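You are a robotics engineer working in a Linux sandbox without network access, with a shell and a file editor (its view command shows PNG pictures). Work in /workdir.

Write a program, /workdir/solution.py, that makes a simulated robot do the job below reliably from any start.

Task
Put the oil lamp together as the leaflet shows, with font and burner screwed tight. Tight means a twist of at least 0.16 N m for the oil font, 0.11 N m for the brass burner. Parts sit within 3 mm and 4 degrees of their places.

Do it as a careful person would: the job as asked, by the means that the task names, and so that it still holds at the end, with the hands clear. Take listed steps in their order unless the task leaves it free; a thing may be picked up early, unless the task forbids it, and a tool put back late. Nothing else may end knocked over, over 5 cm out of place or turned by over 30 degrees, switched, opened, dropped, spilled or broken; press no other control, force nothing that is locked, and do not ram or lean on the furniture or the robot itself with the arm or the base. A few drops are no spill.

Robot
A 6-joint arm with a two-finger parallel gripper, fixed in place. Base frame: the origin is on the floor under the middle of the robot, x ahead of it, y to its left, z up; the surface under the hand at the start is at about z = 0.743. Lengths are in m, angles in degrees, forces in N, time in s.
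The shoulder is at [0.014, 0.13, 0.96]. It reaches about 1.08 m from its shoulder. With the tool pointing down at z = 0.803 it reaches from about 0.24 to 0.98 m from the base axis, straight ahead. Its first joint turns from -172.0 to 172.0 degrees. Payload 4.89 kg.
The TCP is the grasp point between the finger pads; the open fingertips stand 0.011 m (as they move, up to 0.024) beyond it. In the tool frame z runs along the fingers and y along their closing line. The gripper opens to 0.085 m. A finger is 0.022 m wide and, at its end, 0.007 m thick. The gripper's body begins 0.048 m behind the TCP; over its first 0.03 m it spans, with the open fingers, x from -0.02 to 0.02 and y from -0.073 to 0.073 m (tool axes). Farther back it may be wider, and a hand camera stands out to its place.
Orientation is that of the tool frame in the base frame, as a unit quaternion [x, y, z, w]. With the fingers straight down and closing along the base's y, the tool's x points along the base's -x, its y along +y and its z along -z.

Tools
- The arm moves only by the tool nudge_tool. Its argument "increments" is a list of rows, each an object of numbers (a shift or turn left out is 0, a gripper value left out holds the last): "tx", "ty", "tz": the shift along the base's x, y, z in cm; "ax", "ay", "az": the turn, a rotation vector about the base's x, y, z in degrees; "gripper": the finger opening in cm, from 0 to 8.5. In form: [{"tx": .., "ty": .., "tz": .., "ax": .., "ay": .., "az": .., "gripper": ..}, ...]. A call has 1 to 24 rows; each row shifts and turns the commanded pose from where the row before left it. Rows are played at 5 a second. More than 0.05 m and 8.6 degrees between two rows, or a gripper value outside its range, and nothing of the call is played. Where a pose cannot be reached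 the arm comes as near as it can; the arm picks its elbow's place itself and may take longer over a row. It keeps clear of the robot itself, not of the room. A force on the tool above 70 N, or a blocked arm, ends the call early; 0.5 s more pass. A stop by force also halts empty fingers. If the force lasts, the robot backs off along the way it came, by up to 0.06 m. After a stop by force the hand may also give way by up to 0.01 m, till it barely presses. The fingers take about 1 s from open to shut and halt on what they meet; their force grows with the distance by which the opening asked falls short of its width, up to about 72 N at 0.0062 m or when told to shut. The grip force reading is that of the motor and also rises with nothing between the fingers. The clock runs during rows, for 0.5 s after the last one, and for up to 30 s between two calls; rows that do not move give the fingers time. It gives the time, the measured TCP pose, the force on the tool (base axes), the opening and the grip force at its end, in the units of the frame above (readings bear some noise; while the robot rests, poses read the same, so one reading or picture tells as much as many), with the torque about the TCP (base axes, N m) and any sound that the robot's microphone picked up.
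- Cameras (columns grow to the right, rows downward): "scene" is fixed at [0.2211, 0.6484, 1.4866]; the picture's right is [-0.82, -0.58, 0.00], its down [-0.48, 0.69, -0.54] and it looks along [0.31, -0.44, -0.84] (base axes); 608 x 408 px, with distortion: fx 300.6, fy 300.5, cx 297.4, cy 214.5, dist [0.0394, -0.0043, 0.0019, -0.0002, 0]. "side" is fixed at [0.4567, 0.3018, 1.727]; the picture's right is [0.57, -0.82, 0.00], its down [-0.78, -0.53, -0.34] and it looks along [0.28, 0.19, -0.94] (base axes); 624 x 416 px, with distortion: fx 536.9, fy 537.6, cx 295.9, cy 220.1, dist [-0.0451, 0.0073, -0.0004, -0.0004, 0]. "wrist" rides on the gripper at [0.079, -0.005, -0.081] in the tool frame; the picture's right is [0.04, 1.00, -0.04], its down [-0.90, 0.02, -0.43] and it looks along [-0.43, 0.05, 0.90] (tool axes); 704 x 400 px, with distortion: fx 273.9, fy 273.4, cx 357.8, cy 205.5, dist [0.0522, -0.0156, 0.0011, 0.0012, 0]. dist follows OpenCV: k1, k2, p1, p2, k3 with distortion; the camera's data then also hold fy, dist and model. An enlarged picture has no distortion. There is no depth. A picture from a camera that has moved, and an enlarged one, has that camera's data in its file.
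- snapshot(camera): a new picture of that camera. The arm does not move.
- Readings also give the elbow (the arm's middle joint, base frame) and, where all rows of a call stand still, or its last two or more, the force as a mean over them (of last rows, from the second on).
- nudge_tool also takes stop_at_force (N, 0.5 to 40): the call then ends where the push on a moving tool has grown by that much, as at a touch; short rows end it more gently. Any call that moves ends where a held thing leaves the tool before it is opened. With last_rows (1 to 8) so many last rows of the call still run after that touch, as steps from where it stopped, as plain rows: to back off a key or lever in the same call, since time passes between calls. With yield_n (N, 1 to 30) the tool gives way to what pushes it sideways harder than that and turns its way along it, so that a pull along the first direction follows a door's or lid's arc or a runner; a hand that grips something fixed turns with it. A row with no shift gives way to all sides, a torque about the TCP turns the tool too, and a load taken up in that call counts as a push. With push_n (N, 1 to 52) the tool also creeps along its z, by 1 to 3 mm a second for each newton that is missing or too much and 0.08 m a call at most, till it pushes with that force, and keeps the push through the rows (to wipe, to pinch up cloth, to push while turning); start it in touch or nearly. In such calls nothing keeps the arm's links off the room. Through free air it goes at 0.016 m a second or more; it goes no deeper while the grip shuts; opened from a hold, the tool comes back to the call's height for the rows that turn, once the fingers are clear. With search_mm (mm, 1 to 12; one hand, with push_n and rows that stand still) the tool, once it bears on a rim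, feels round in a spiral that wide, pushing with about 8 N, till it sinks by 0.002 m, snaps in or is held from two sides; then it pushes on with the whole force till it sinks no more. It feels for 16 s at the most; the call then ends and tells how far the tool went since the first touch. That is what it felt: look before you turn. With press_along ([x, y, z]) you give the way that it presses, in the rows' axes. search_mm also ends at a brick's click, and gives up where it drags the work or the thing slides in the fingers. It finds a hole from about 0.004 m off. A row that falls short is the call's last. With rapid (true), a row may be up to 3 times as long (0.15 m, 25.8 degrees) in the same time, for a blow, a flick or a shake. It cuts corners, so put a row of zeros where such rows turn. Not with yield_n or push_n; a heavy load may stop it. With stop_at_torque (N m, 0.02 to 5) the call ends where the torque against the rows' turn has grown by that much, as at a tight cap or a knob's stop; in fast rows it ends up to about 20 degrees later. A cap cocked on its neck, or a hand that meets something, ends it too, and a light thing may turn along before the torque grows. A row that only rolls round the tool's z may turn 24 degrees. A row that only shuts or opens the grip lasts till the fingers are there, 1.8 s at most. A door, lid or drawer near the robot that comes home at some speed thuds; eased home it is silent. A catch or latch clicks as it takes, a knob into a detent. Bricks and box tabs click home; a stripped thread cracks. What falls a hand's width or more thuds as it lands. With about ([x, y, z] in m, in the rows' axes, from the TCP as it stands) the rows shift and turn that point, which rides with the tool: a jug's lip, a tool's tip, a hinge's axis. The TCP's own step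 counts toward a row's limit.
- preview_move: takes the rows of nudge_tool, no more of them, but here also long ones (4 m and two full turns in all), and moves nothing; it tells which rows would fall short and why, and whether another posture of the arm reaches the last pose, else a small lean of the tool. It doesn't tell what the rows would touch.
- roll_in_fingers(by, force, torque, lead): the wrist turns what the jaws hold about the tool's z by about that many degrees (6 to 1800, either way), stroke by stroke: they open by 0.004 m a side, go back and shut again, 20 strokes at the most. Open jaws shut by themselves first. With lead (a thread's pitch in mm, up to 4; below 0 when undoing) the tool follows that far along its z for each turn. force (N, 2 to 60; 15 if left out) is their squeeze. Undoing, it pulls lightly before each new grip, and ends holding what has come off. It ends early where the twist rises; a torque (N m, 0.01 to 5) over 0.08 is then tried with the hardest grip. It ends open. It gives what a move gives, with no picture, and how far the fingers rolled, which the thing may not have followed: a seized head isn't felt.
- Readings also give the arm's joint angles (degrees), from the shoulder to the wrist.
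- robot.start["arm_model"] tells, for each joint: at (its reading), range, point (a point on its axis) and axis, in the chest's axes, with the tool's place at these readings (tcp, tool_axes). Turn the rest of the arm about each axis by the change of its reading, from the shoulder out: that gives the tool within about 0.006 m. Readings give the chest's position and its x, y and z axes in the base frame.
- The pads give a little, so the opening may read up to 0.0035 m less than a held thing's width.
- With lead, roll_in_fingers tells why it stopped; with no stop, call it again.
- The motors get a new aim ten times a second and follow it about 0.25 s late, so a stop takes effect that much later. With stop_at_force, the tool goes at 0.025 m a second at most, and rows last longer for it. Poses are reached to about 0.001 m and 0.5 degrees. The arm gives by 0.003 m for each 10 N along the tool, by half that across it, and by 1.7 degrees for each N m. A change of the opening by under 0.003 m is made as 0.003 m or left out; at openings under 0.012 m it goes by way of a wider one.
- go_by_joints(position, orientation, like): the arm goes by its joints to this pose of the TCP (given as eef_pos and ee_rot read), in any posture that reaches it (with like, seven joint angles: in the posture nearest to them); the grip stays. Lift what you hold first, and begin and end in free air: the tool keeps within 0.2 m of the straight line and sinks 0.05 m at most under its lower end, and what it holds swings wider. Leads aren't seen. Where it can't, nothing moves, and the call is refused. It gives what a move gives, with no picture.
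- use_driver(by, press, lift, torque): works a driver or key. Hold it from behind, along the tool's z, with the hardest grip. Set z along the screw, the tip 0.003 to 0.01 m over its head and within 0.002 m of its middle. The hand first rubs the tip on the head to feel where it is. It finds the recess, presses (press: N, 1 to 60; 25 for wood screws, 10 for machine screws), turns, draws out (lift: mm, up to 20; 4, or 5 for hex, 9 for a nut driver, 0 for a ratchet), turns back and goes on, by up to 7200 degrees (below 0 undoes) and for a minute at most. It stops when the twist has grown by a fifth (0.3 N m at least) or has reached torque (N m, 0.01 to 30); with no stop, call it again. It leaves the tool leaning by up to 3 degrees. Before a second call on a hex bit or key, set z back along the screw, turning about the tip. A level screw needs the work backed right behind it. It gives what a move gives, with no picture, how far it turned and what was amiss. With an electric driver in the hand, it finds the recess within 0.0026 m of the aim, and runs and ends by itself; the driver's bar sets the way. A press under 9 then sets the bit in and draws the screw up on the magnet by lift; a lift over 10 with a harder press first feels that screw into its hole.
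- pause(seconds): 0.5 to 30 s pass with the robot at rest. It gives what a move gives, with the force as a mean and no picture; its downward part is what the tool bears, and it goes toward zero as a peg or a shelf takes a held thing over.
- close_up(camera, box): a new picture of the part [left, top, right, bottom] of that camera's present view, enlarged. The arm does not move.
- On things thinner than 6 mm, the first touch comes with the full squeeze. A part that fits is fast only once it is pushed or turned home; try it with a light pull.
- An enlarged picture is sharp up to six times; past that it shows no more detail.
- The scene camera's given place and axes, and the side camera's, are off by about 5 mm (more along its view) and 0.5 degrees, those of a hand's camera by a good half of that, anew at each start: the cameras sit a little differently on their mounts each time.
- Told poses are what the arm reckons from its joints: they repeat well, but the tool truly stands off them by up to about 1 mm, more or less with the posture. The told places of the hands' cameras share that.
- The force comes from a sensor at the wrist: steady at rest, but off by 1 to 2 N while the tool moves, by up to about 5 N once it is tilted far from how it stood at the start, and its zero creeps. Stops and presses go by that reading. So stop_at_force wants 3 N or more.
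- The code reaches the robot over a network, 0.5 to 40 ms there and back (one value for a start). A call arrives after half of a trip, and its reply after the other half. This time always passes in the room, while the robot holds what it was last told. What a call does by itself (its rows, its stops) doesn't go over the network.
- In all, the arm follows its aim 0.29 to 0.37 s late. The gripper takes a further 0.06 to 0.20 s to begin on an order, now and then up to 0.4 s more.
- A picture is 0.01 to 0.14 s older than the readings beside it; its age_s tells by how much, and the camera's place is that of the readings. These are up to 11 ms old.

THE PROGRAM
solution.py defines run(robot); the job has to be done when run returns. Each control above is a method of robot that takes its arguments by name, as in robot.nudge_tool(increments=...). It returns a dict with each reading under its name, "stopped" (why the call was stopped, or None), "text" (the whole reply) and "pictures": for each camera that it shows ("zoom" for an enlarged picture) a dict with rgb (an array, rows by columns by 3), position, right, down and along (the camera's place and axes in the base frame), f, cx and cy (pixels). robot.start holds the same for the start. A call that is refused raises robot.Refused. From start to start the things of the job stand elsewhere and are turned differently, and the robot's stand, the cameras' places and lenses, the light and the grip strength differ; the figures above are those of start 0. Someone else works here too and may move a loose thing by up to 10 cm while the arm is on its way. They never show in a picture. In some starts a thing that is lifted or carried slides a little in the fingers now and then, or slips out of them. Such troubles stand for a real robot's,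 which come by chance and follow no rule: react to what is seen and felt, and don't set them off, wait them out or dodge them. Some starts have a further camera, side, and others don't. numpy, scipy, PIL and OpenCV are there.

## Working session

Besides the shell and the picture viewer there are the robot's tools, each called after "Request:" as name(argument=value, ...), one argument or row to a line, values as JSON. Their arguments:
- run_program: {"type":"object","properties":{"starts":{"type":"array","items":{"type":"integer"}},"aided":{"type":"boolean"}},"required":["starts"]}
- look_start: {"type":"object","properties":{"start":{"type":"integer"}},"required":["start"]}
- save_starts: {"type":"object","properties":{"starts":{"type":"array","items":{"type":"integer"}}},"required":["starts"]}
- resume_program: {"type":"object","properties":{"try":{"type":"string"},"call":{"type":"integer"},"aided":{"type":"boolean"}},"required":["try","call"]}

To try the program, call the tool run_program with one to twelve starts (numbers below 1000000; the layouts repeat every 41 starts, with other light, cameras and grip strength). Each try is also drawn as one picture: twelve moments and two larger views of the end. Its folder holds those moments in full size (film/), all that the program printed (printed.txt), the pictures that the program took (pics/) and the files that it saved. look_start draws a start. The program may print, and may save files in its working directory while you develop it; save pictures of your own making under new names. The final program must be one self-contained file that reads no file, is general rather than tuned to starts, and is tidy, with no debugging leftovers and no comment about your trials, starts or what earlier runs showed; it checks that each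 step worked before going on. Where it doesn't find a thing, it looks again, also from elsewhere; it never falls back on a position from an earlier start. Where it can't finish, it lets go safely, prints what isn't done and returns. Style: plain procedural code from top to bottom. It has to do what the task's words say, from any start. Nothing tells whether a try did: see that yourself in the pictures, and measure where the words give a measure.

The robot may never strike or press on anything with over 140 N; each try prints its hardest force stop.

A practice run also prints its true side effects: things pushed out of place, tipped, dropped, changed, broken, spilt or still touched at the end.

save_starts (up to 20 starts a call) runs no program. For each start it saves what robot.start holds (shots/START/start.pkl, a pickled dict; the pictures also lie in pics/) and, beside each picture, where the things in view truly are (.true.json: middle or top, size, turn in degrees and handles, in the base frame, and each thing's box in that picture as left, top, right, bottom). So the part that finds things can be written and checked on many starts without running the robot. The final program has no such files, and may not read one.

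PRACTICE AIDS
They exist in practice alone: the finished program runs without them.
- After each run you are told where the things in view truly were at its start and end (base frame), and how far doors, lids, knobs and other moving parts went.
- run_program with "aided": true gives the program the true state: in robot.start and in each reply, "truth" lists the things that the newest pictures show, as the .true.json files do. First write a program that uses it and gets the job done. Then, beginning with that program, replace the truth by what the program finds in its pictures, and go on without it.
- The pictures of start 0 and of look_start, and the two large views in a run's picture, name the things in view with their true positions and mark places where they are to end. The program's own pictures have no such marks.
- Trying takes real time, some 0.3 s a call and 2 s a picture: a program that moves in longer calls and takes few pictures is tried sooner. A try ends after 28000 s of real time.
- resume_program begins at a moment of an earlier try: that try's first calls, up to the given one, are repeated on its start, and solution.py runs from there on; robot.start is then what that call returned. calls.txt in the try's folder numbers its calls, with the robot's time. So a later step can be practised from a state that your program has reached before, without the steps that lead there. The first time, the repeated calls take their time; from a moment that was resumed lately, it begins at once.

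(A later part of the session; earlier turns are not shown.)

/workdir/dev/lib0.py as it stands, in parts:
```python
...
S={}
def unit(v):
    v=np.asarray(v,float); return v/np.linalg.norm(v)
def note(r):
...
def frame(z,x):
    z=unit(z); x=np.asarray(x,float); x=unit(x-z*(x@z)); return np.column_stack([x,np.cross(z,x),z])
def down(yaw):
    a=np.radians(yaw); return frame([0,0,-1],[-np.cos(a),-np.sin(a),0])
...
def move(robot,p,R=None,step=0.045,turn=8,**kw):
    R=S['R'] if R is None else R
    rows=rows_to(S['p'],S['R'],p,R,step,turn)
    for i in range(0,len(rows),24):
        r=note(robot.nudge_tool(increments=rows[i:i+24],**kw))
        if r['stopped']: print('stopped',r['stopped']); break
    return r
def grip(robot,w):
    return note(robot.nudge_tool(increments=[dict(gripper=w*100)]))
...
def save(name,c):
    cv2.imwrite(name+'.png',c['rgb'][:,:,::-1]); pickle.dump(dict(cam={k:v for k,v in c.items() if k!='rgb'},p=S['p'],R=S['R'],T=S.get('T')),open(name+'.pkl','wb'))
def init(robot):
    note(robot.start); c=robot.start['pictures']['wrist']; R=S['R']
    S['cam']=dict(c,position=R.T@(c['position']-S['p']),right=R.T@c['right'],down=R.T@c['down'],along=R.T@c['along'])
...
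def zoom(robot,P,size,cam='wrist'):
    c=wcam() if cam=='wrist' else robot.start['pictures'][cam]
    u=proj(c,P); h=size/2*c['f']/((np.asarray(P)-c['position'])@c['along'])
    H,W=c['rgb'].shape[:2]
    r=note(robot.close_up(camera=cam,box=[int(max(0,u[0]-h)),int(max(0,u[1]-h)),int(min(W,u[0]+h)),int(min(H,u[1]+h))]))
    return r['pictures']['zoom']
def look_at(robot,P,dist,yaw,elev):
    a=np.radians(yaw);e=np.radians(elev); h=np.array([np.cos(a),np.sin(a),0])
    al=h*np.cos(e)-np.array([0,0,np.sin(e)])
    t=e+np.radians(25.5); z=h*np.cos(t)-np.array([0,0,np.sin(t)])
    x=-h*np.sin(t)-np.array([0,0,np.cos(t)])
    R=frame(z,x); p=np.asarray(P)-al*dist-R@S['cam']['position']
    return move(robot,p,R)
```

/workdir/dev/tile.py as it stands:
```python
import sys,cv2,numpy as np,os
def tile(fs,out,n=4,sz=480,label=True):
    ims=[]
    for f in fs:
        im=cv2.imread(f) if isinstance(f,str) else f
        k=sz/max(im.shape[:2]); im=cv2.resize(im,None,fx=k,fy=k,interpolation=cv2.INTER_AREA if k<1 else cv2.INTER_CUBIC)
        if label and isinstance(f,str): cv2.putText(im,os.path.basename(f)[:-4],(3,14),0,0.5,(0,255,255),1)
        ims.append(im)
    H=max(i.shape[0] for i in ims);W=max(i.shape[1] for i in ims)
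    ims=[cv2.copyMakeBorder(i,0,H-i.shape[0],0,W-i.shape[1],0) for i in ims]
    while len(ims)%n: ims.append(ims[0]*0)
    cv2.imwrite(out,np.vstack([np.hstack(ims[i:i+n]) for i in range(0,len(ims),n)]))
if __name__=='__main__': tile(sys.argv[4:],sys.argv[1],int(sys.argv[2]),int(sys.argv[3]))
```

View /tmp/a.png

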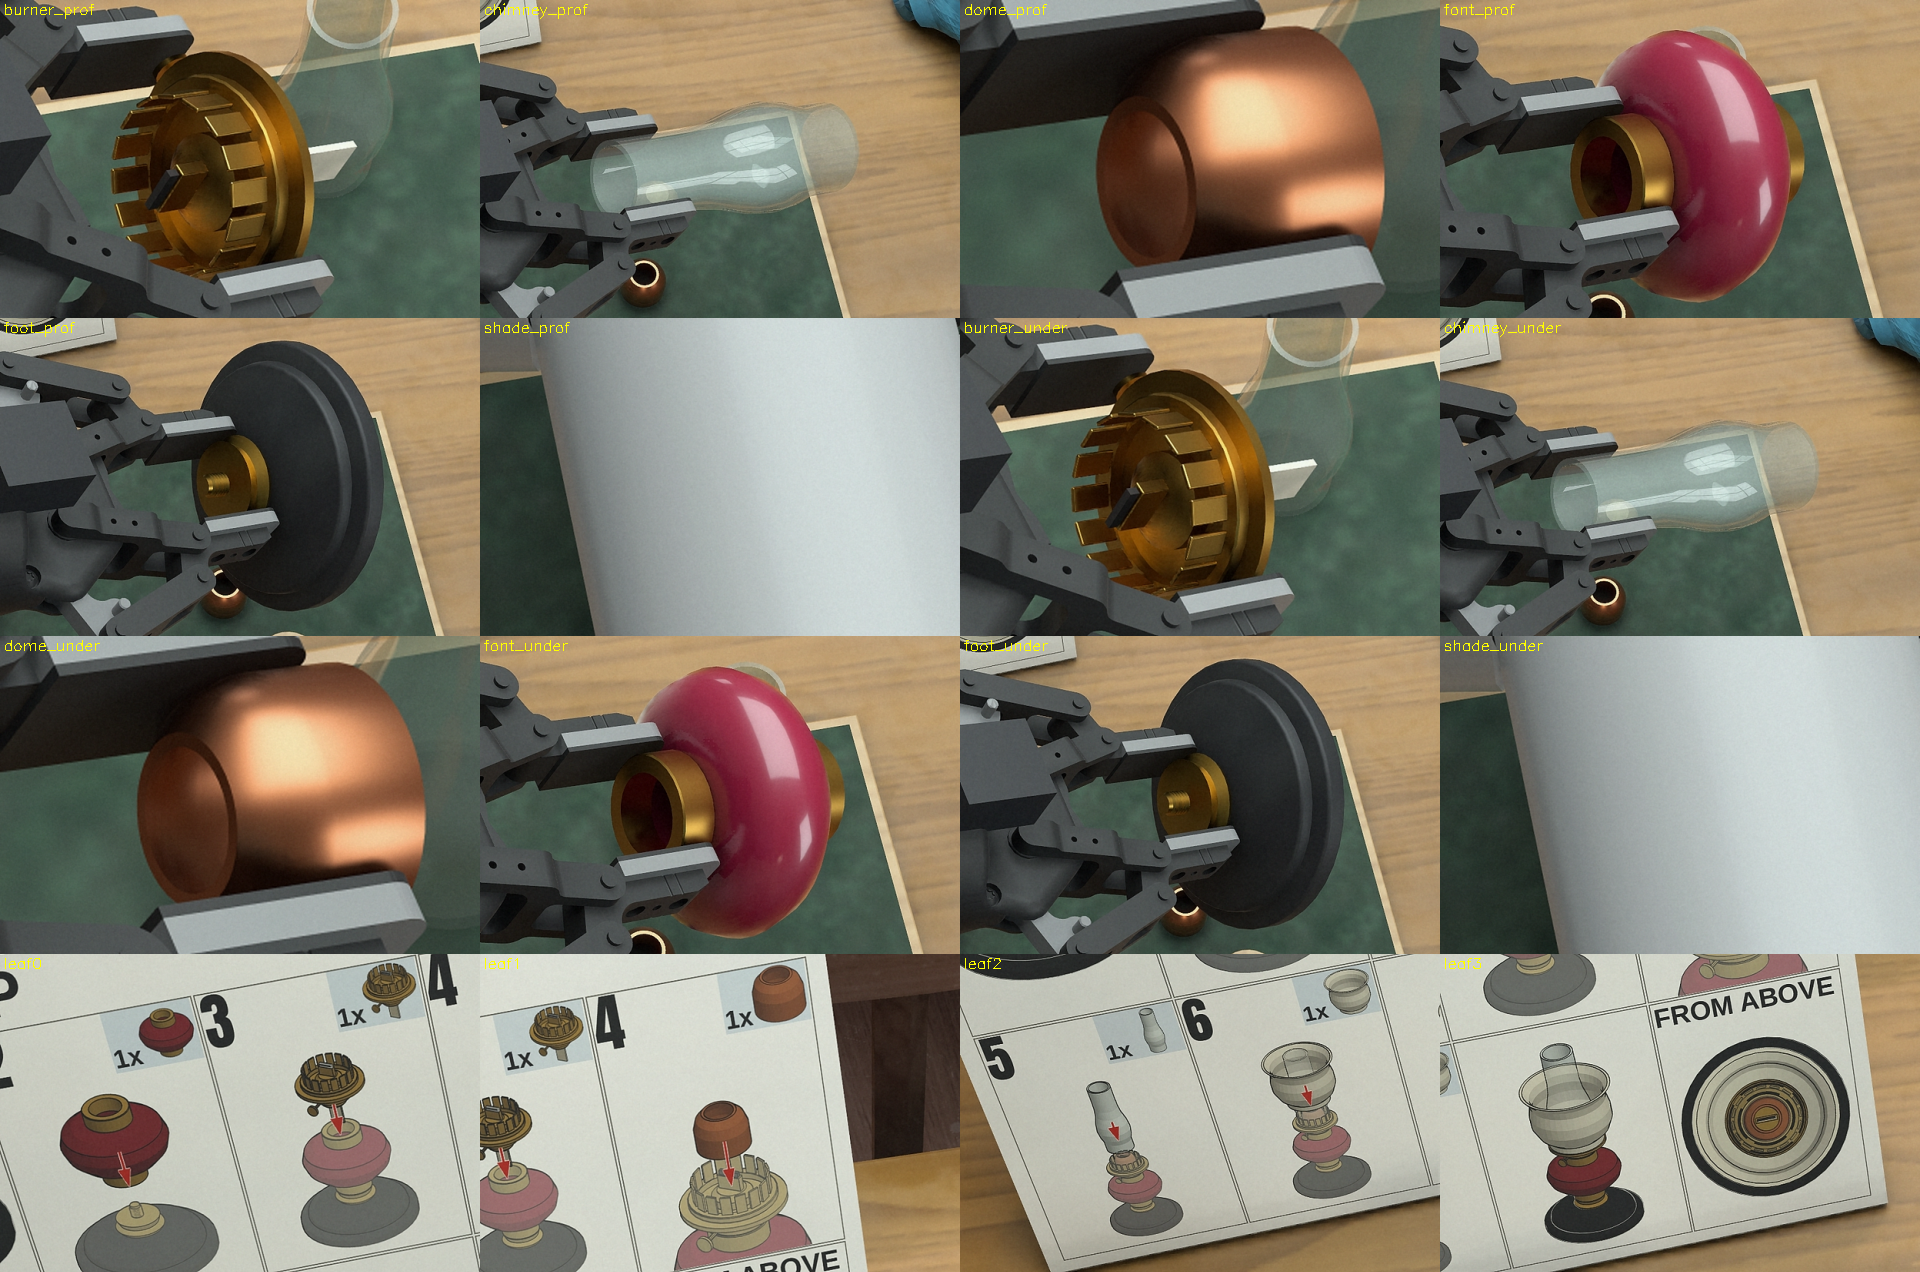

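View /tmp/b.png

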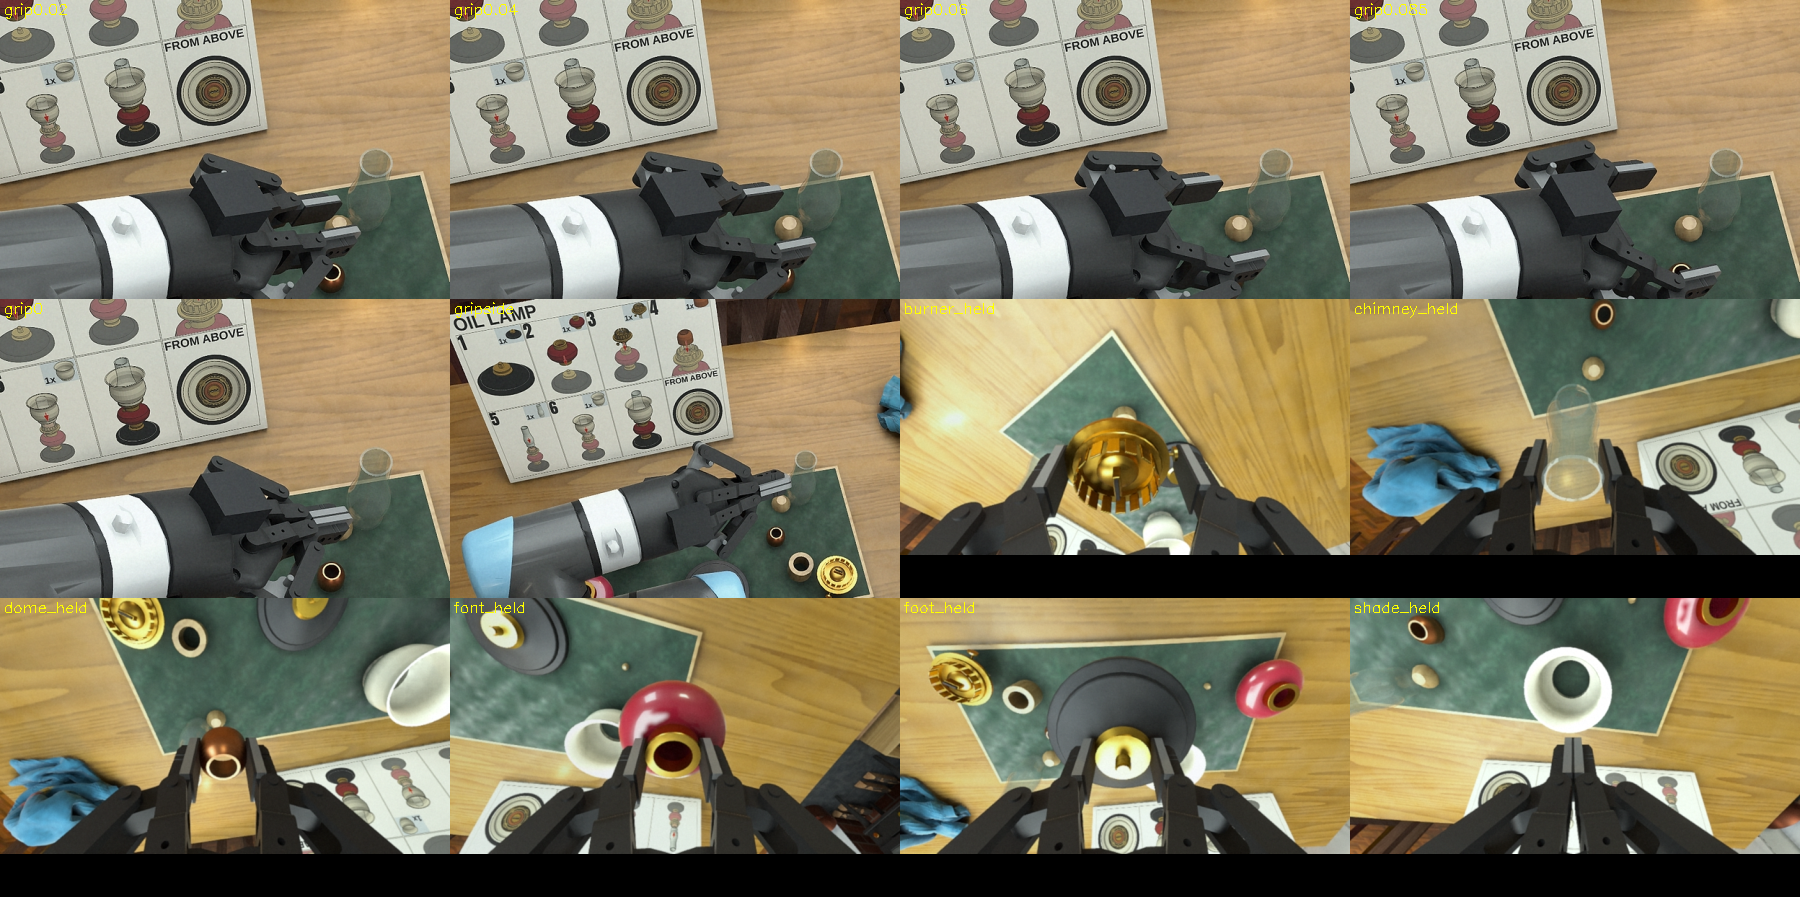

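```bash
cd /workdir; cat > dev/e3.py <<'E'
def brief(r): return [r[k] for k in ('time_s','eef_pos','ft_force','width','finger_force','stopped')]
def run(robot):
    init(robot)
    T=dict(S['T']); side=robot.start['pictures']['side']
    show=side['position']+side['along']*0.62; v=unit(show-side['position']); zt=-side['down']
    for n in ('shade',):
        P=np.array(T[n]['centre'])
        for el,yaw in ((20,65),(35,65),(60,65)):
            look_at(robot,P+[0,0,0.1],0.33,yaw,el); r=look_at(robot,P,0.33,yaw,el); save(f'{n}_{el}',zoom(robot,P,0.115))
    for n,dz,off,w in [('none',0,0,0),('font',0.016,0,0.06),('burner',-0.004,0,0.085),('dome',0.012,0,0.05),('chimney',0.008,0,0.06),('foot',0.003,0,0.06)]:
        if n!='none':
            P=np.array(T[n]['centre']); yaw=np.degrees(np.arctan2(P[1],P[0])); top=T[n]['foot_top_z'][1]
            R=down(yaw); g=np.array([P[0],P[1],top+dz])-R[:,1]*off
            if n=='burner': g[:2]+=[0.003,0.001]
            move(robot,[g[0],g[1],0.96],R); grip(robot,w)
            r=move(robot,g,R,stop_at_force=6)
            r=grip(robot,0); print(n,brief(r))
            move(robot,[g[0],g[1],0.96],R)
        move(robot,[0.5,0.45,1.1],down(40))
        Rs=frame(zt,v)
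        r=move(robot,show,Rs); print([l for l in r['text'].split('\n') if 'reach' in l])
        if n=='none':
            for w in (0.085,0.045,0):
                grip(robot,w); save(f'grip{w}',zoom(robot,show-zt*0.06,0.2,'side'))
            r=move(robot,show,frame(zt,Rs[:,1])); save(f'gripside',zoom(robot,show-zt*0.09,0.3,'side'))
        else:
            r=move(robot,show,frame(zt,Rs[:,1]*0.2+v))
            note(robot.snapshot(camera='side'))
            P=np.array(S['T'][n]['centre']); d=P-S['p']; r=move(robot,show-d,Rs)
            save(n+'_prof',zoom(robot,show,max(T[n]['size'])*1.15+0.008,'side'))
            r=move(robot,show-d,frame(zt,Rs[:,1]))
            save(n+'_prof2',zoom(robot,show,max(T[n]['size'])*1.15+0.008,'side'))
            move(robot,show,frame(zt*0.7-v*0.7,v)); note(robot.snapshot(camera='side')); P=np.array(S['T'][n]['centre'])
            save(n+'_under',zoom(robot,P,max(T[n]['size'])*1.15+0.008,'side'))
        move(robot,[0.5,0.45,1.1],down(40))
        if n!='none':
            move(robot,[g[0],g[1],0.96],R); move(robot,g+[0,0,0.01],R); move(robot,g,R,stop_at_force=5); grip(robot,w); move(robot,[g[0],g[1],0.96],R)
    move(robot,[0.57,0.64,0.96],down(135))
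    for w in (0.085,0.066,0.04,0.02,0.005):
        move(robot,[0.57,0.64,0.795]); grip(robot,w); r=move(robot,[0.57,0.64,0.755],step=0.0017,stop_at_force=4); print(w,brief(r))
E
cat dev/lib0.py dev/e3.py > solution.py
```

```text
(no output)
```

Request:
run_program(
  starts=[1],
  aided=true,
)

```text
start 1: the program ran to its end; ended at 242 s after 146 calls; force stops 0; side effects: oil board is still touched; picture: runs/007_start1/film.png
truly, at the start (base frame, m): lamp foot middle [0.506, 0.551, 0.777], turned 156.0 degrees; copper flame dome middle [0.65, 0.536, 0.765], turned 13.0 degrees; glass chimney middle [0.744, 0.557, 0.816], turned -51.0 degrees; tulip shade middle [0.481, 0.727, 0.792], turned 50.0 degrees; oil font middle [0.357, 0.698, 0.787], turned -120.0 degrees; brass burner middle [0.646, 0.407, 0.785], turned -73.0 degrees
truly, at the end (base frame, m): lamp foot middle [0.505, 0.551, 0.777], turned 158.0 degrees; copper flame dome middle [0.587, 0.561, 0.765], turned -7.0 degrees; glass chimney middle [0.743, 0.556, 0.816], turned -48.0 degrees; tulip shade middle [0.481, 0.727, 0.791], turned 50.0 degrees; oil font middle [0.358, 0.698, 0.786], turned -125.0 degrees; brass burner middle [0.645, 0.408, 0.784], turned -67.0 degrees; lamp parts board middle [0.564, 0.599, 0.766], turned -40.0 degrees; oil lamp leaflet middle [0.651, 0.929, 0.878], turned -37.0 degrees
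80.5, None]
[]
burner [74.8, [0.6491, 0.4086, 0.8127], [-0.6, 0.7, 2.0], 0.0655, 76.8, None]
[]
dome [111.3, [0.6502, 0.5362, 0.7897], [-0.2, 0.3, -0.5], 0.0312, 81.4, None]
stopped stopped in row 4: the held thing left the tool; the commanded pose is now the measured one
[]
chimney [148.6, [0.7437, 0.5568, 0.8864], [-0.6, 0.1, 1.1], 0.0367, 80.6, None]
[]
foot [184.4, [0.5061, 0.5508, 0.8055], [-1.9, 2.6, 0.1], 0.0355, 75.2, None]
[]
stopped stopped in row 1: the force on the tool changed by as much as was asked; the commanded pose now lies on the row's line, as far along as the tool got
stopped stopped in row 20: the force on the tool changed by as much as was asked; the commanded pose now lies on the row's line, as far along as the tool got
0.085 [219.7, [0.5699, 0.6403, 0.7661], [0.2, 1.0, 1.0], 0.085, 0.1, "stopped in row 20: the force on the tool changed by as much as was asked; the commanded pose now lies on the row's line, as far along as the tool got"]
stopped stopped in row 17: the force on the tool changed by as much as was asked; the commanded pose now lies on the row's line, as far along as the tool got
0.066 [225.8, [0.5696, 0.6402, 0.7712], [-0.8, 0.9, 1.3], 0.0663, 0.0, "stopped in row 17: the force on the tool changed by as much as was asked; the commanded pose now lies on the row's line, as far along as the tool got"]
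stopped stopped in row 14: the force on the tool changed by as much as was asked; the commanded pose now lies on the row's line, as far along as the tool got
0.04 [231.5, [0.5702, 0.64, 0.7764], [-0.7, 0.9, 0.4], 0.0406, 0.2, "stopped in row 14: the force on the tool changed by as much as was asked; the commanded pose now lies on the row's line, as far along as the tool got"]
stopped stopped in row 13: the force on the tool changed by as much as was asked; the commanded pose now lies on the row's line, as far along as the tool got
0.02 [236.8, [0.5702, 0.6401, 0.7779], [-0.7, 0.7, 0.2], 0.0203, 0.1, "stopped in row 13: the force on the tool changed by as much as was asked; the commanded pose now lies on the row's line, as far along as the tool got"]
stopped stopped in row 12: the force on the tool changed by as much as was asked; the commanded pose now lies on the row's line, as far along as the tool got
0.005 [242.0, [0.5698, 0.6399, 0.7779], [-0.9, 0.3, 0.7], 0.0047, 0.1, "stopped in row 12: the force on the tool changed by as much as was asked; the commanded pose now lies on the row's line, as far along as the tool got"]
```

```bash
cd /workdir/runs/007_start1; python3 /workdir/dev/tile.py /tmp/a.png 4 480 font_prof.png burner_prof.png burner_prof2.png chimney_prof.png foot_prof.png font_under.png burner_under.png foot_under.png shade_20.png shade_35.png shade_60.png dome_prof.png grip*.png
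```

```text
(no output)
```

View /tmp/a.png

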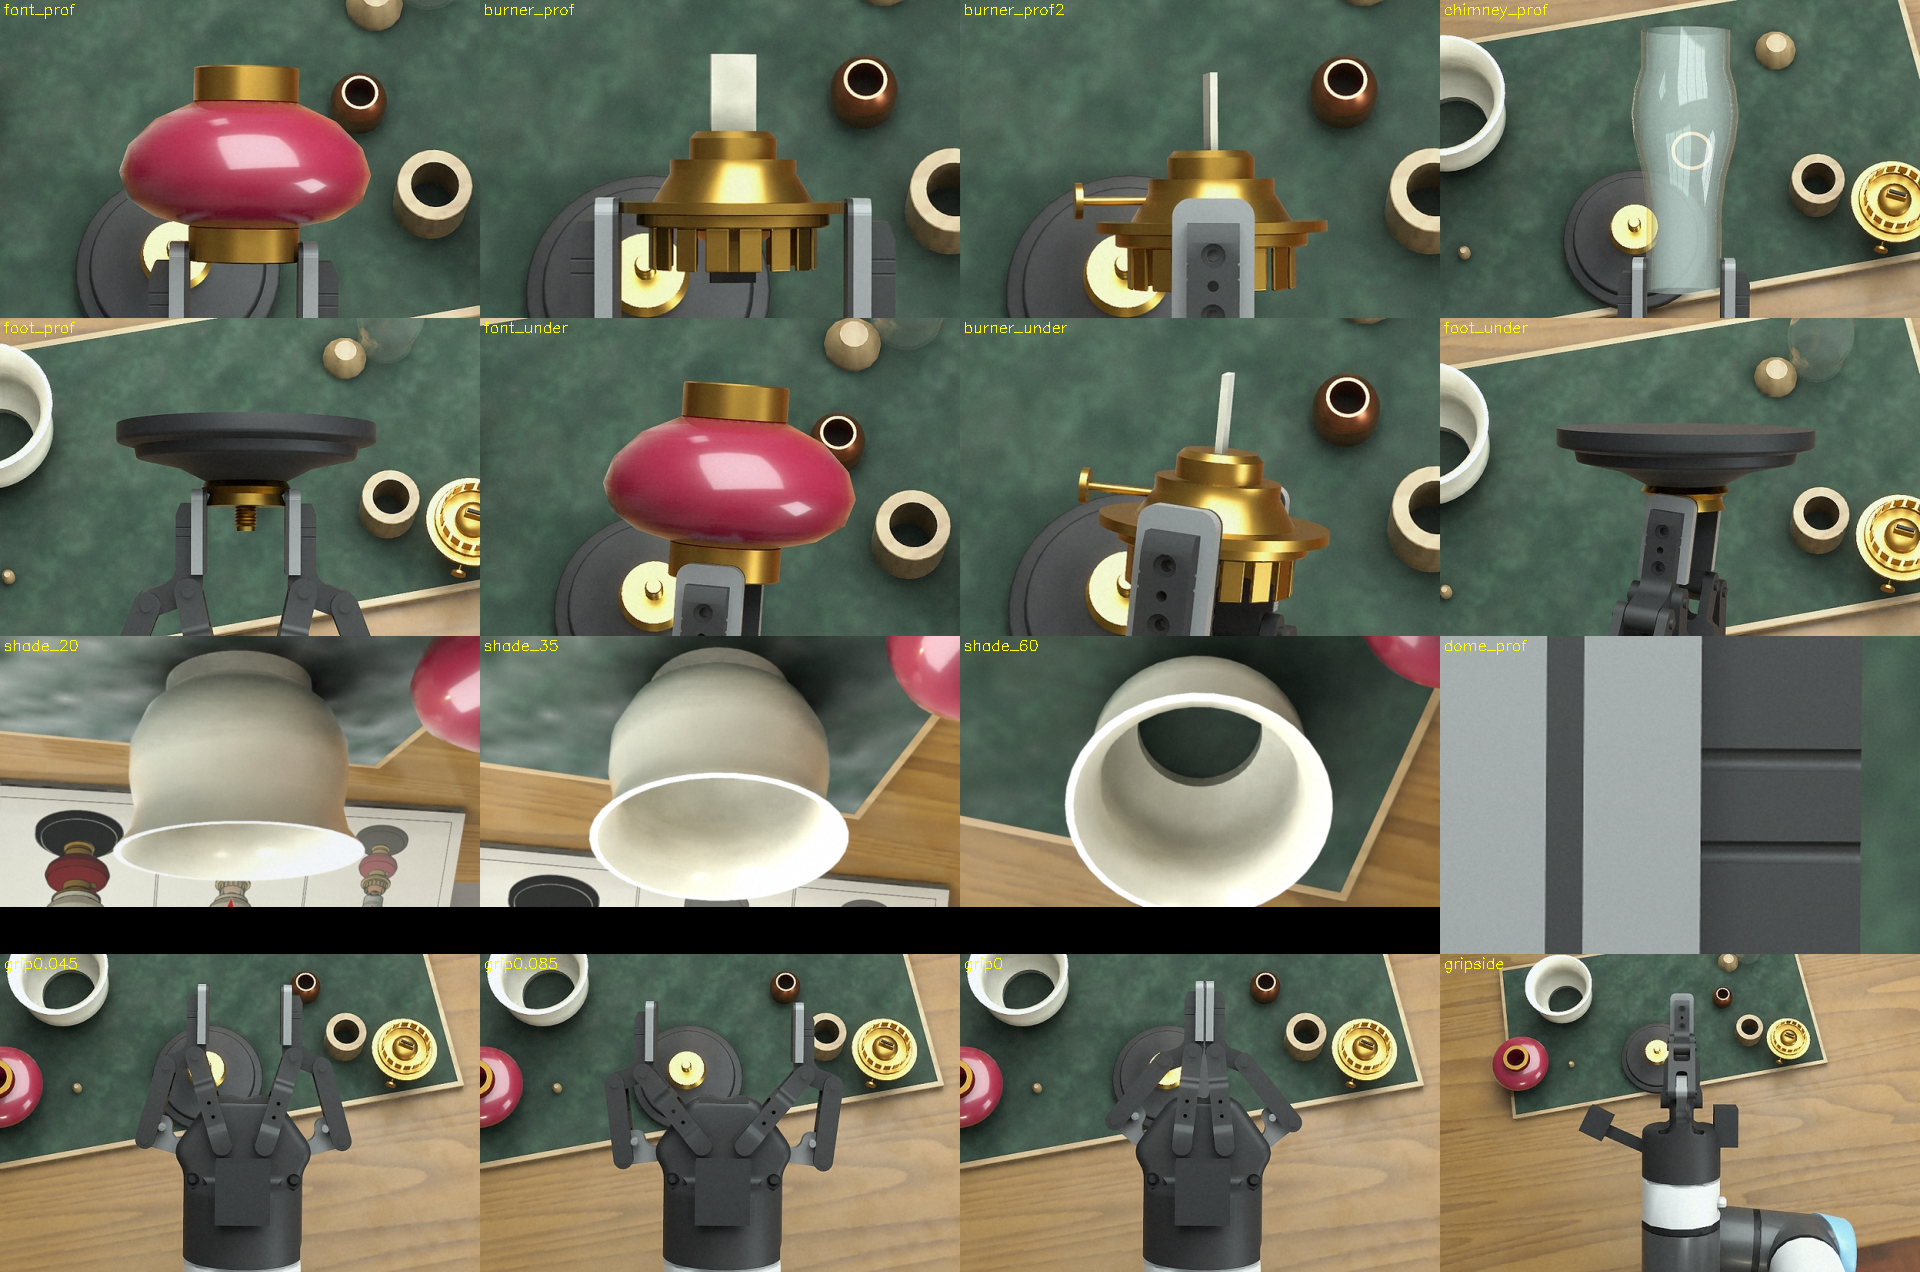

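```bash
cd /workdir; cat > dev/grid.py <<'E'
import sys,pickle,cv2,numpy as np
sys.path.insert(0,'/workdir/dev')
from lib0 import *
def grid(name,c0,r0,w,h,k,step=5):
    d=pickle.load(open(name+'.pkl','rb')); im=cv2.imread(name+'.png'); c=d['cam']
    depth=(d['p']-c['position'])@c['along']; mm=c['f']/depth/1000
    X,Y=np.meshgrid((np.arange(int(2*w*k))/k-w),(np.arange(int((h+6)*k))/k-3))
    o=cv2.remap(im,(c0*1.3+X*mm).astype('f4'),(r0*1.3+Y*mm).astype('f4'),cv2.INTER_CUBIC)
    o=np.clip(255*(o/255.)**0.7,0,255).astype('u1')
    for x in range(-int(w//step)*step,int(w)+1,step):
        for y in range(0,int(h)+1,step):
            cv2.circle(o,(int((x+w)*k),int((y+3)*k)),1 if x%(2*step) or y%(2*step) else 2,(255,255,0),-1)
        if x%(2*step)==0: cv2.putText(o,str(x),(int((x+w)*k)-8,12),0,0.4,(0,255,255),1)
    for y in range(0,int(h)+1,2*step): cv2.putText(o,str(y),(0,int((y+3)*k)+4),0,0.4,(0,255,255),1)
    return o
if __name__=='__main__':
    p='runs/007_start1/'
    a=grid(p+'font_prof',246.5,66.5,48,68,10); b=grid(p+'burner_prof2',253,73,48,68,10)
    cv2.imwrite('/tmp/a.png',np.hstack([a,b]))
    a=grid(p+'foot_prof',246,98,60,50,8); b=grid(p+'chimney_prof',246,31,32,127,7); c=grid(p+'grip0.045',244,32,75,130,3.5,10)
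    o=np.zeros((931,960+448,3),'u1'); o[:448,:960]=a; o[:,960:]=b; o[450:450+c.shape[0],:c.shape[1]]=c
    cv2.imwrite('/tmp/b.png',o)
E
python3 dev/grid.py
```

```text
(no output)
```

View /tmp/a.png

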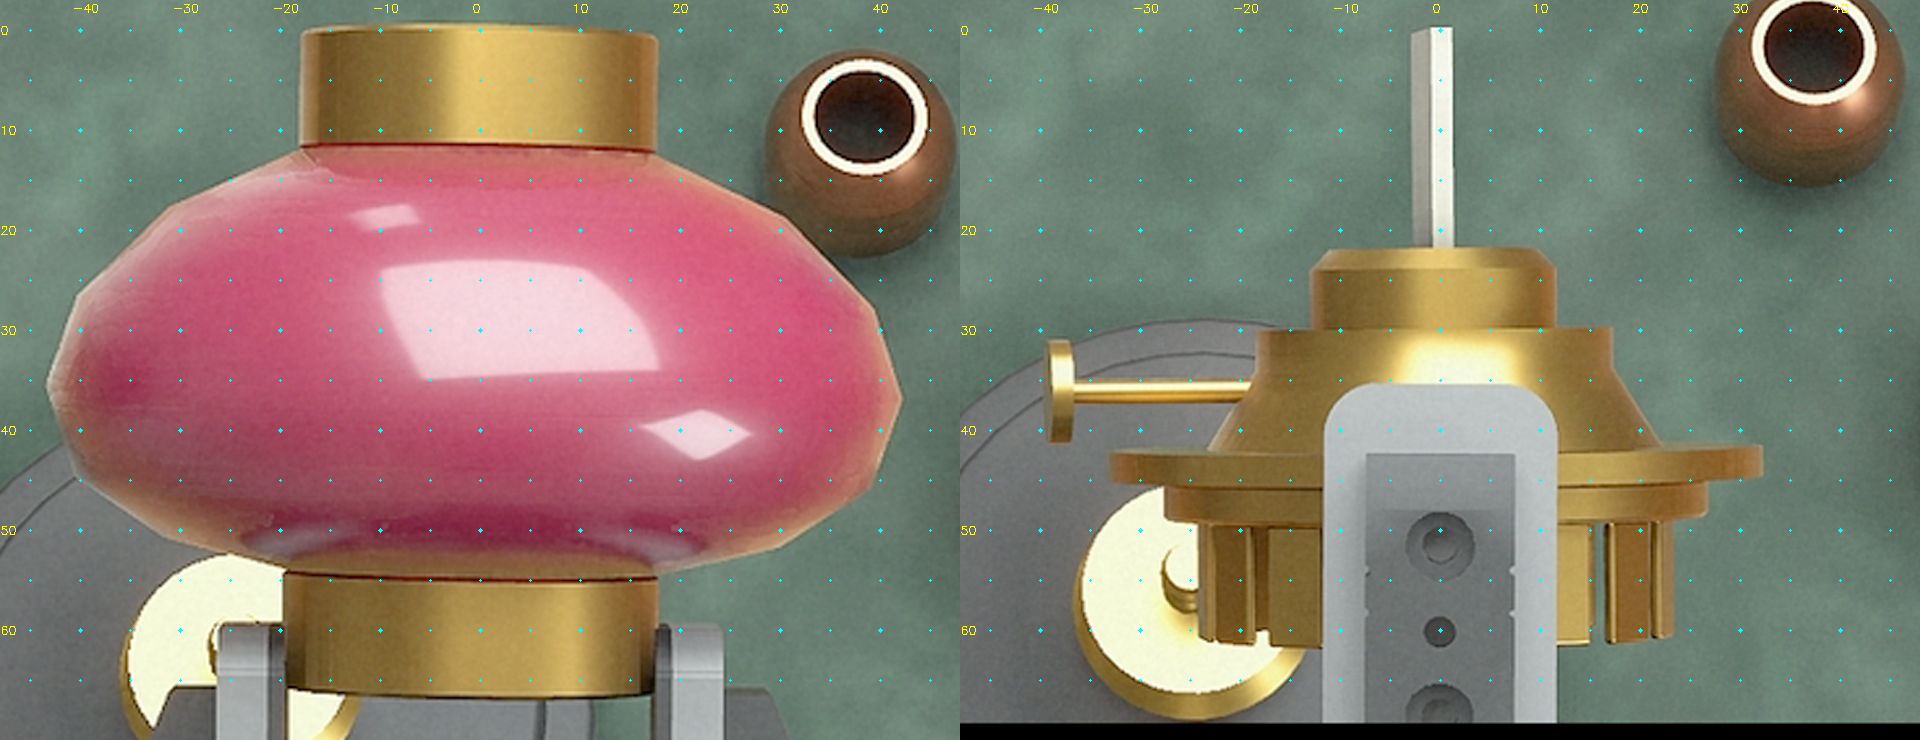

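View /tmp/b.png

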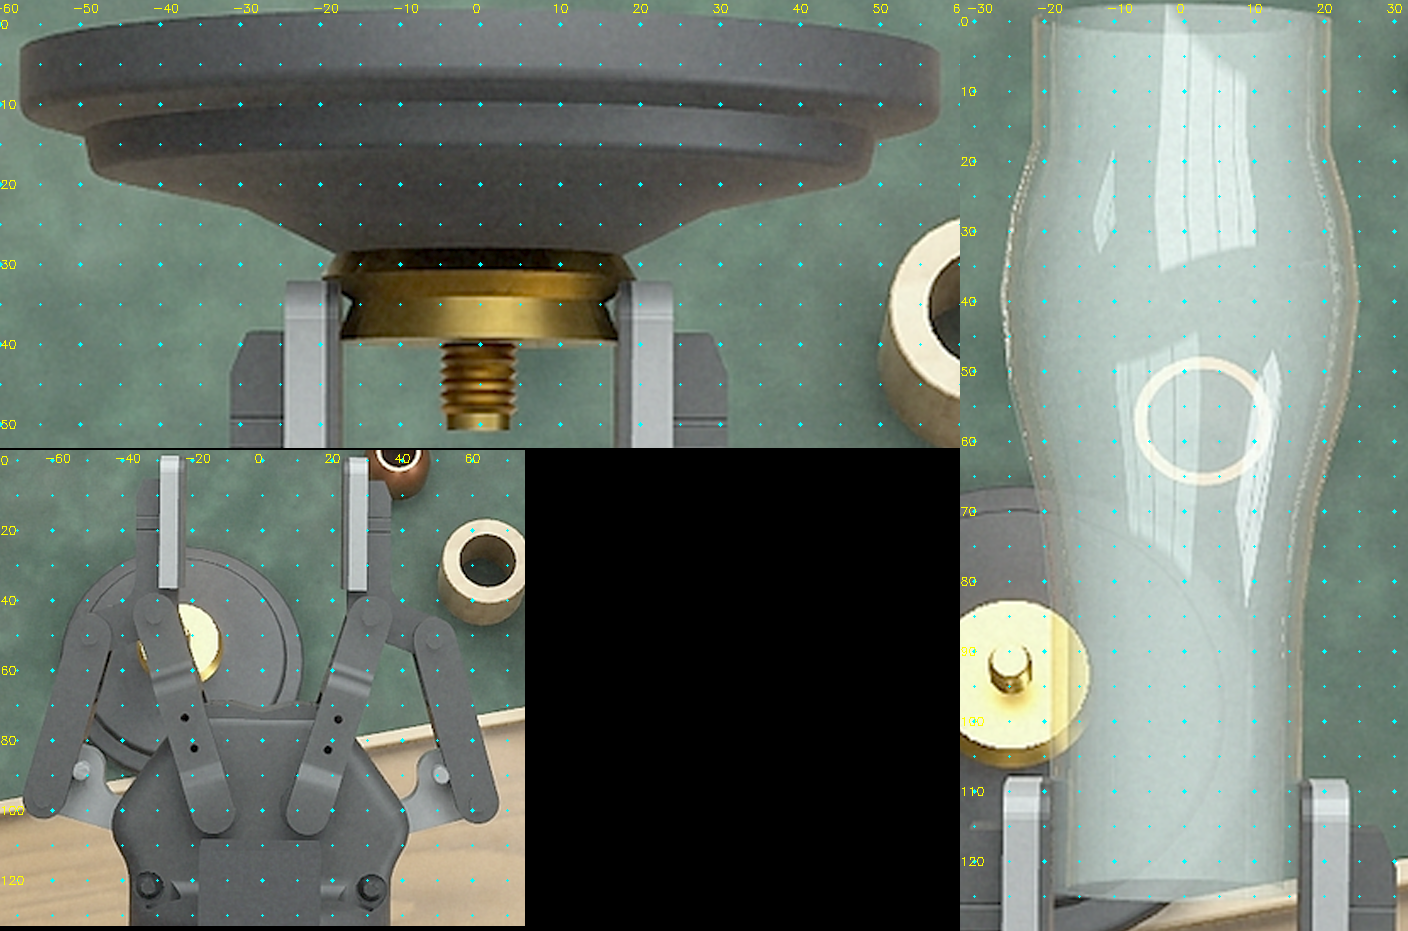

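```bash
cd /workdir; cat > dev/e4.py <<'E'
def run(robot):
    init(robot)
    T=dict(S['T']); C=np.array(T['foot']['centre']); yaw=np.degrees(np.arctan2(C[1],C[0]))
    move(robot,[S['p'][0],S['p'][1],1.1])
    look_at(robot,C,0.55,yaw,72)
    save('over',note(robot.snapshot(camera='wrist'))['pictures']['wrist'])
    for n in ['foot','font','burner','dome','chimney','shade']:
        if T[n]['tilt']>3:
            P=np.array(T[n]['centre']); save(n+'_far',zoom(robot,P,0.17))
E
cat dev/lib0.py dev/e4.py > solution.py
```

```text
(no output)
```

Request:
run_program(
  starts=[20,21,26,8,7,28],
  aided=true,
)

```text
start 20: the program ran to its end; ended at 4 s after 5 calls; force stops 0; side effects: none; picture: runs/008_start20/film.png
truly, at the start (base frame, m): lamp foot middle [0.631, 0.508, 0.776], turned -68.0 degrees; copper flame dome middle [0.683, 0.247, 0.764], turned -4.0 degrees; glass chimney middle [0.934, 0.544, 0.768], turned -56.0 degrees; tulip shade middle [0.61, 0.698, 0.79], turned -84.0 degrees; oil font middle [0.504, 0.615, 0.785], turned -175.0 degrees; brass burner middle [0.509, 0.429, 0.768], turned -2.0 degrees
truly, at the end (base frame, m): lamp foot middle [0.631, 0.508, 0.776], turned -68.0 degrees; copper flame dome middle [0.683, 0.247, 0.764], turned -4.0 degrees; glass chimney middle [0.934, 0.544, 0.768], turned -56.0 degrees; tulip shade middle [0.61, 0.698, 0.79], turned -84.0 degrees; oil font middle [0.504, 0.615, 0.785], turned -175.0 degrees; brass burner middle [0.509, 0.429, 0.768], turned -2.0 degrees

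start 21: the program ran to its end; ended at 4 s after 4 calls; force stops 0; side effects: none; picture: runs/008_start21/film.png
truly, at the start (base frame, m): lamp foot middle [0.515, 0.497, 0.778], turned -42.0 degrees; copper flame dome middle [0.654, 0.391, 0.767], turned -97.0 degrees; glass chimney middle [0.347, 0.31, 0.77], turned -44.0 degrees; tulip shade middle [0.444, 0.612, 0.793], turned 76.0 degrees; oil font middle [0.37, 0.502, 0.788], turned 172.0 degrees; brass burner middle [0.569, 0.314, 0.786], turned 83.0 degrees
truly, at the end (base frame, m): lamp foot middle [0.515, 0.497, 0.778], turned -42.0 degrees; copper flame dome middle [0.654, 0.391, 0.767], turned -97.0 degrees; glass chimney middle [0.347, 0.31, 0.77], turned -44.0 degrees; tulip shade middle [0.444, 0.612, 0.793], turned 76.0 degrees; oil font middle [0.37, 0.502, 0.788], turned 172.0 degrees; brass burner middle [0.569, 0.314, 0.786], turned 83.0 degrees

start 26: the program ran to its end; ended at 3 s after 4 calls; force stops 0; side effects: none; picture: runs/008_start26/film.png
truly, at the start (base frame, m): lamp foot middle [0.452, 0.457, 0.762], turned -157.0 degrees; copper flame dome middle [0.586, 0.432, 0.751], turned 28.0 degrees; glass chimney middle [0.817, 0.528, 0.754], turned 125.0 degrees; tulip shade middle [0.505, 0.709, 0.775], turned 156.0 degrees; oil font middle [0.39, 0.656, 0.771], turned -26.0 degrees; brass burner middle [0.515, 0.351, 0.769], turned 114.0 degrees; lamp parts board middle [0.544, 0.503, 0.752], turned -57.0 degrees
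truly, at the end (base frame, m): lamp foot middle [0.452, 0.457, 0.762], turned -157.0 degrees; copper flame dome middle [0.586, 0.432, 0.751], turned 28.0 degrees; glass chimney middle [0.817, 0.528, 0.754], turned 125.0 degrees; tulip shade middle [0.505, 0.709, 0.775], turned 156.0 degrees; oil font middle [0.39, 0.656, 0.771], turned -26.0 degrees; brass burner middle [0.515, 0.351, 0.769], turned 114.0 degrees

start 8: the program ran to its end; ended at 4 s after 4 calls; force stops 0; side effects: none; picture: runs/008_start8/film.png
truly, at the start (base frame, m): lamp foot middle [0.739, 0.49, 0.773], turned -37.0 degrees; copper flame dome middle [0.826, 0.441, 0.761], turned 138.0 degrees; glass chimney middle [0.894, 0.338, 0.81], turned -153.0 degrees; tulip shade middle [0.669, 0.679, 0.786], turned -167.0 degrees; oil font middle [0.623, 0.452, 0.774], turned 140.0 degrees; brass burner middle [0.961, 0.475, 0.767], turned -37.0 degrees
truly, at the end (base frame, m): lamp foot middle [0.739, 0.49, 0.773], turned -37.0 degrees; copper flame dome middle [0.826, 0.441, 0.761], turned 138.0 degrees; glass chimney middle [0.894, 0.338, 0.81], turned -153.0 degrees; tulip shade middle [0.669, 0.679, 0.786], turned -167.0 degrees; oil font middle [0.623, 0.452, 0.774], turned 140.0 degrees; brass burner middle [0.961, 0.475, 0.767], turned -37.0 degrees

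start 7: the program ran to its end; ended at 5 s after 4 calls; force stops 0; side effects: none; picture: runs/008_start7/film.png
truly, at the start (base frame, m): lamp foot middle [0.82, 0.429, 0.778], turned -61.0 degrees; copper flame dome middle [0.934, 0.335, 0.766], turned 81.0 degrees; glass chimney middle [0.877, 0.235, 0.815], turned -49.0 degrees; tulip shade middle [0.778, 0.627, 0.792], turned 31.0 degrees; oil font middle [0.642, 0.507, 0.787], turned -180.0 degrees; brass burner middle [0.853, 0.347, 0.776], turned 9.0 degrees
truly, at the end (base frame, m): lamp foot middle [0.82, 0.429, 0.778], turned -61.0 degrees; copper flame dome middle [0.934, 0.335, 0.766], turned 81.0 degrees; glass chimney middle [0.877, 0.235, 0.815], turned -49.0 degrees; tulip shade middle [0.778, 0.627, 0.792], turned 31.0 degrees; oil font middle [0.642, 0.507, 0.787], turned -180.0 degrees; brass burner middle [0.853, 0.347, 0.776], turned 9.0 degrees

start 28: the program ran to its end; ended at 4 s after 5 calls; force stops 0; side effects: none; picture: runs/008_start28/film.png
truly, at the start (base frame, m): lamp foot middle [0.66, 0.376, 0.77], turned 88.0 degrees; copper flame dome middle [0.916, 0.424, 0.755], turned 177.0 degrees; glass chimney middle [0.813, 0.244, 0.808], turned 77.0 degrees; tulip shade middle [0.789, 0.534, 0.784], turned 31.0 degrees; oil font middle [0.546, 0.547, 0.779], turned -51.0 degrees; brass burner middle [0.793, 0.354, 0.766], turned -175.0 degrees
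truly, at the end (base frame, m): lamp foot middle [0.66, 0.376, 0.77], turned 88.0 degrees; copper flame dome middle [0.916, 0.424, 0.755], turned 177.0 degrees; glass chimney middle [0.813, 0.244, 0.808], turned 77.0 degrees; tulip shade middle [0.789, 0.534, 0.784], turned 31.0 degrees; oil font middle [0.546, 0.547, 0.779], turned -51.0 degrees; brass burner middle [0.793, 0.354, 0.766], turned -175.0 degrees
```

```bash
cd /workdir/runs; python3 /workdir/dev/tile.py /tmp/a.png 3 640 */over.png */chimney_far.png *start{8,7,28}/burner_far.png
```

```text
(no output)
```

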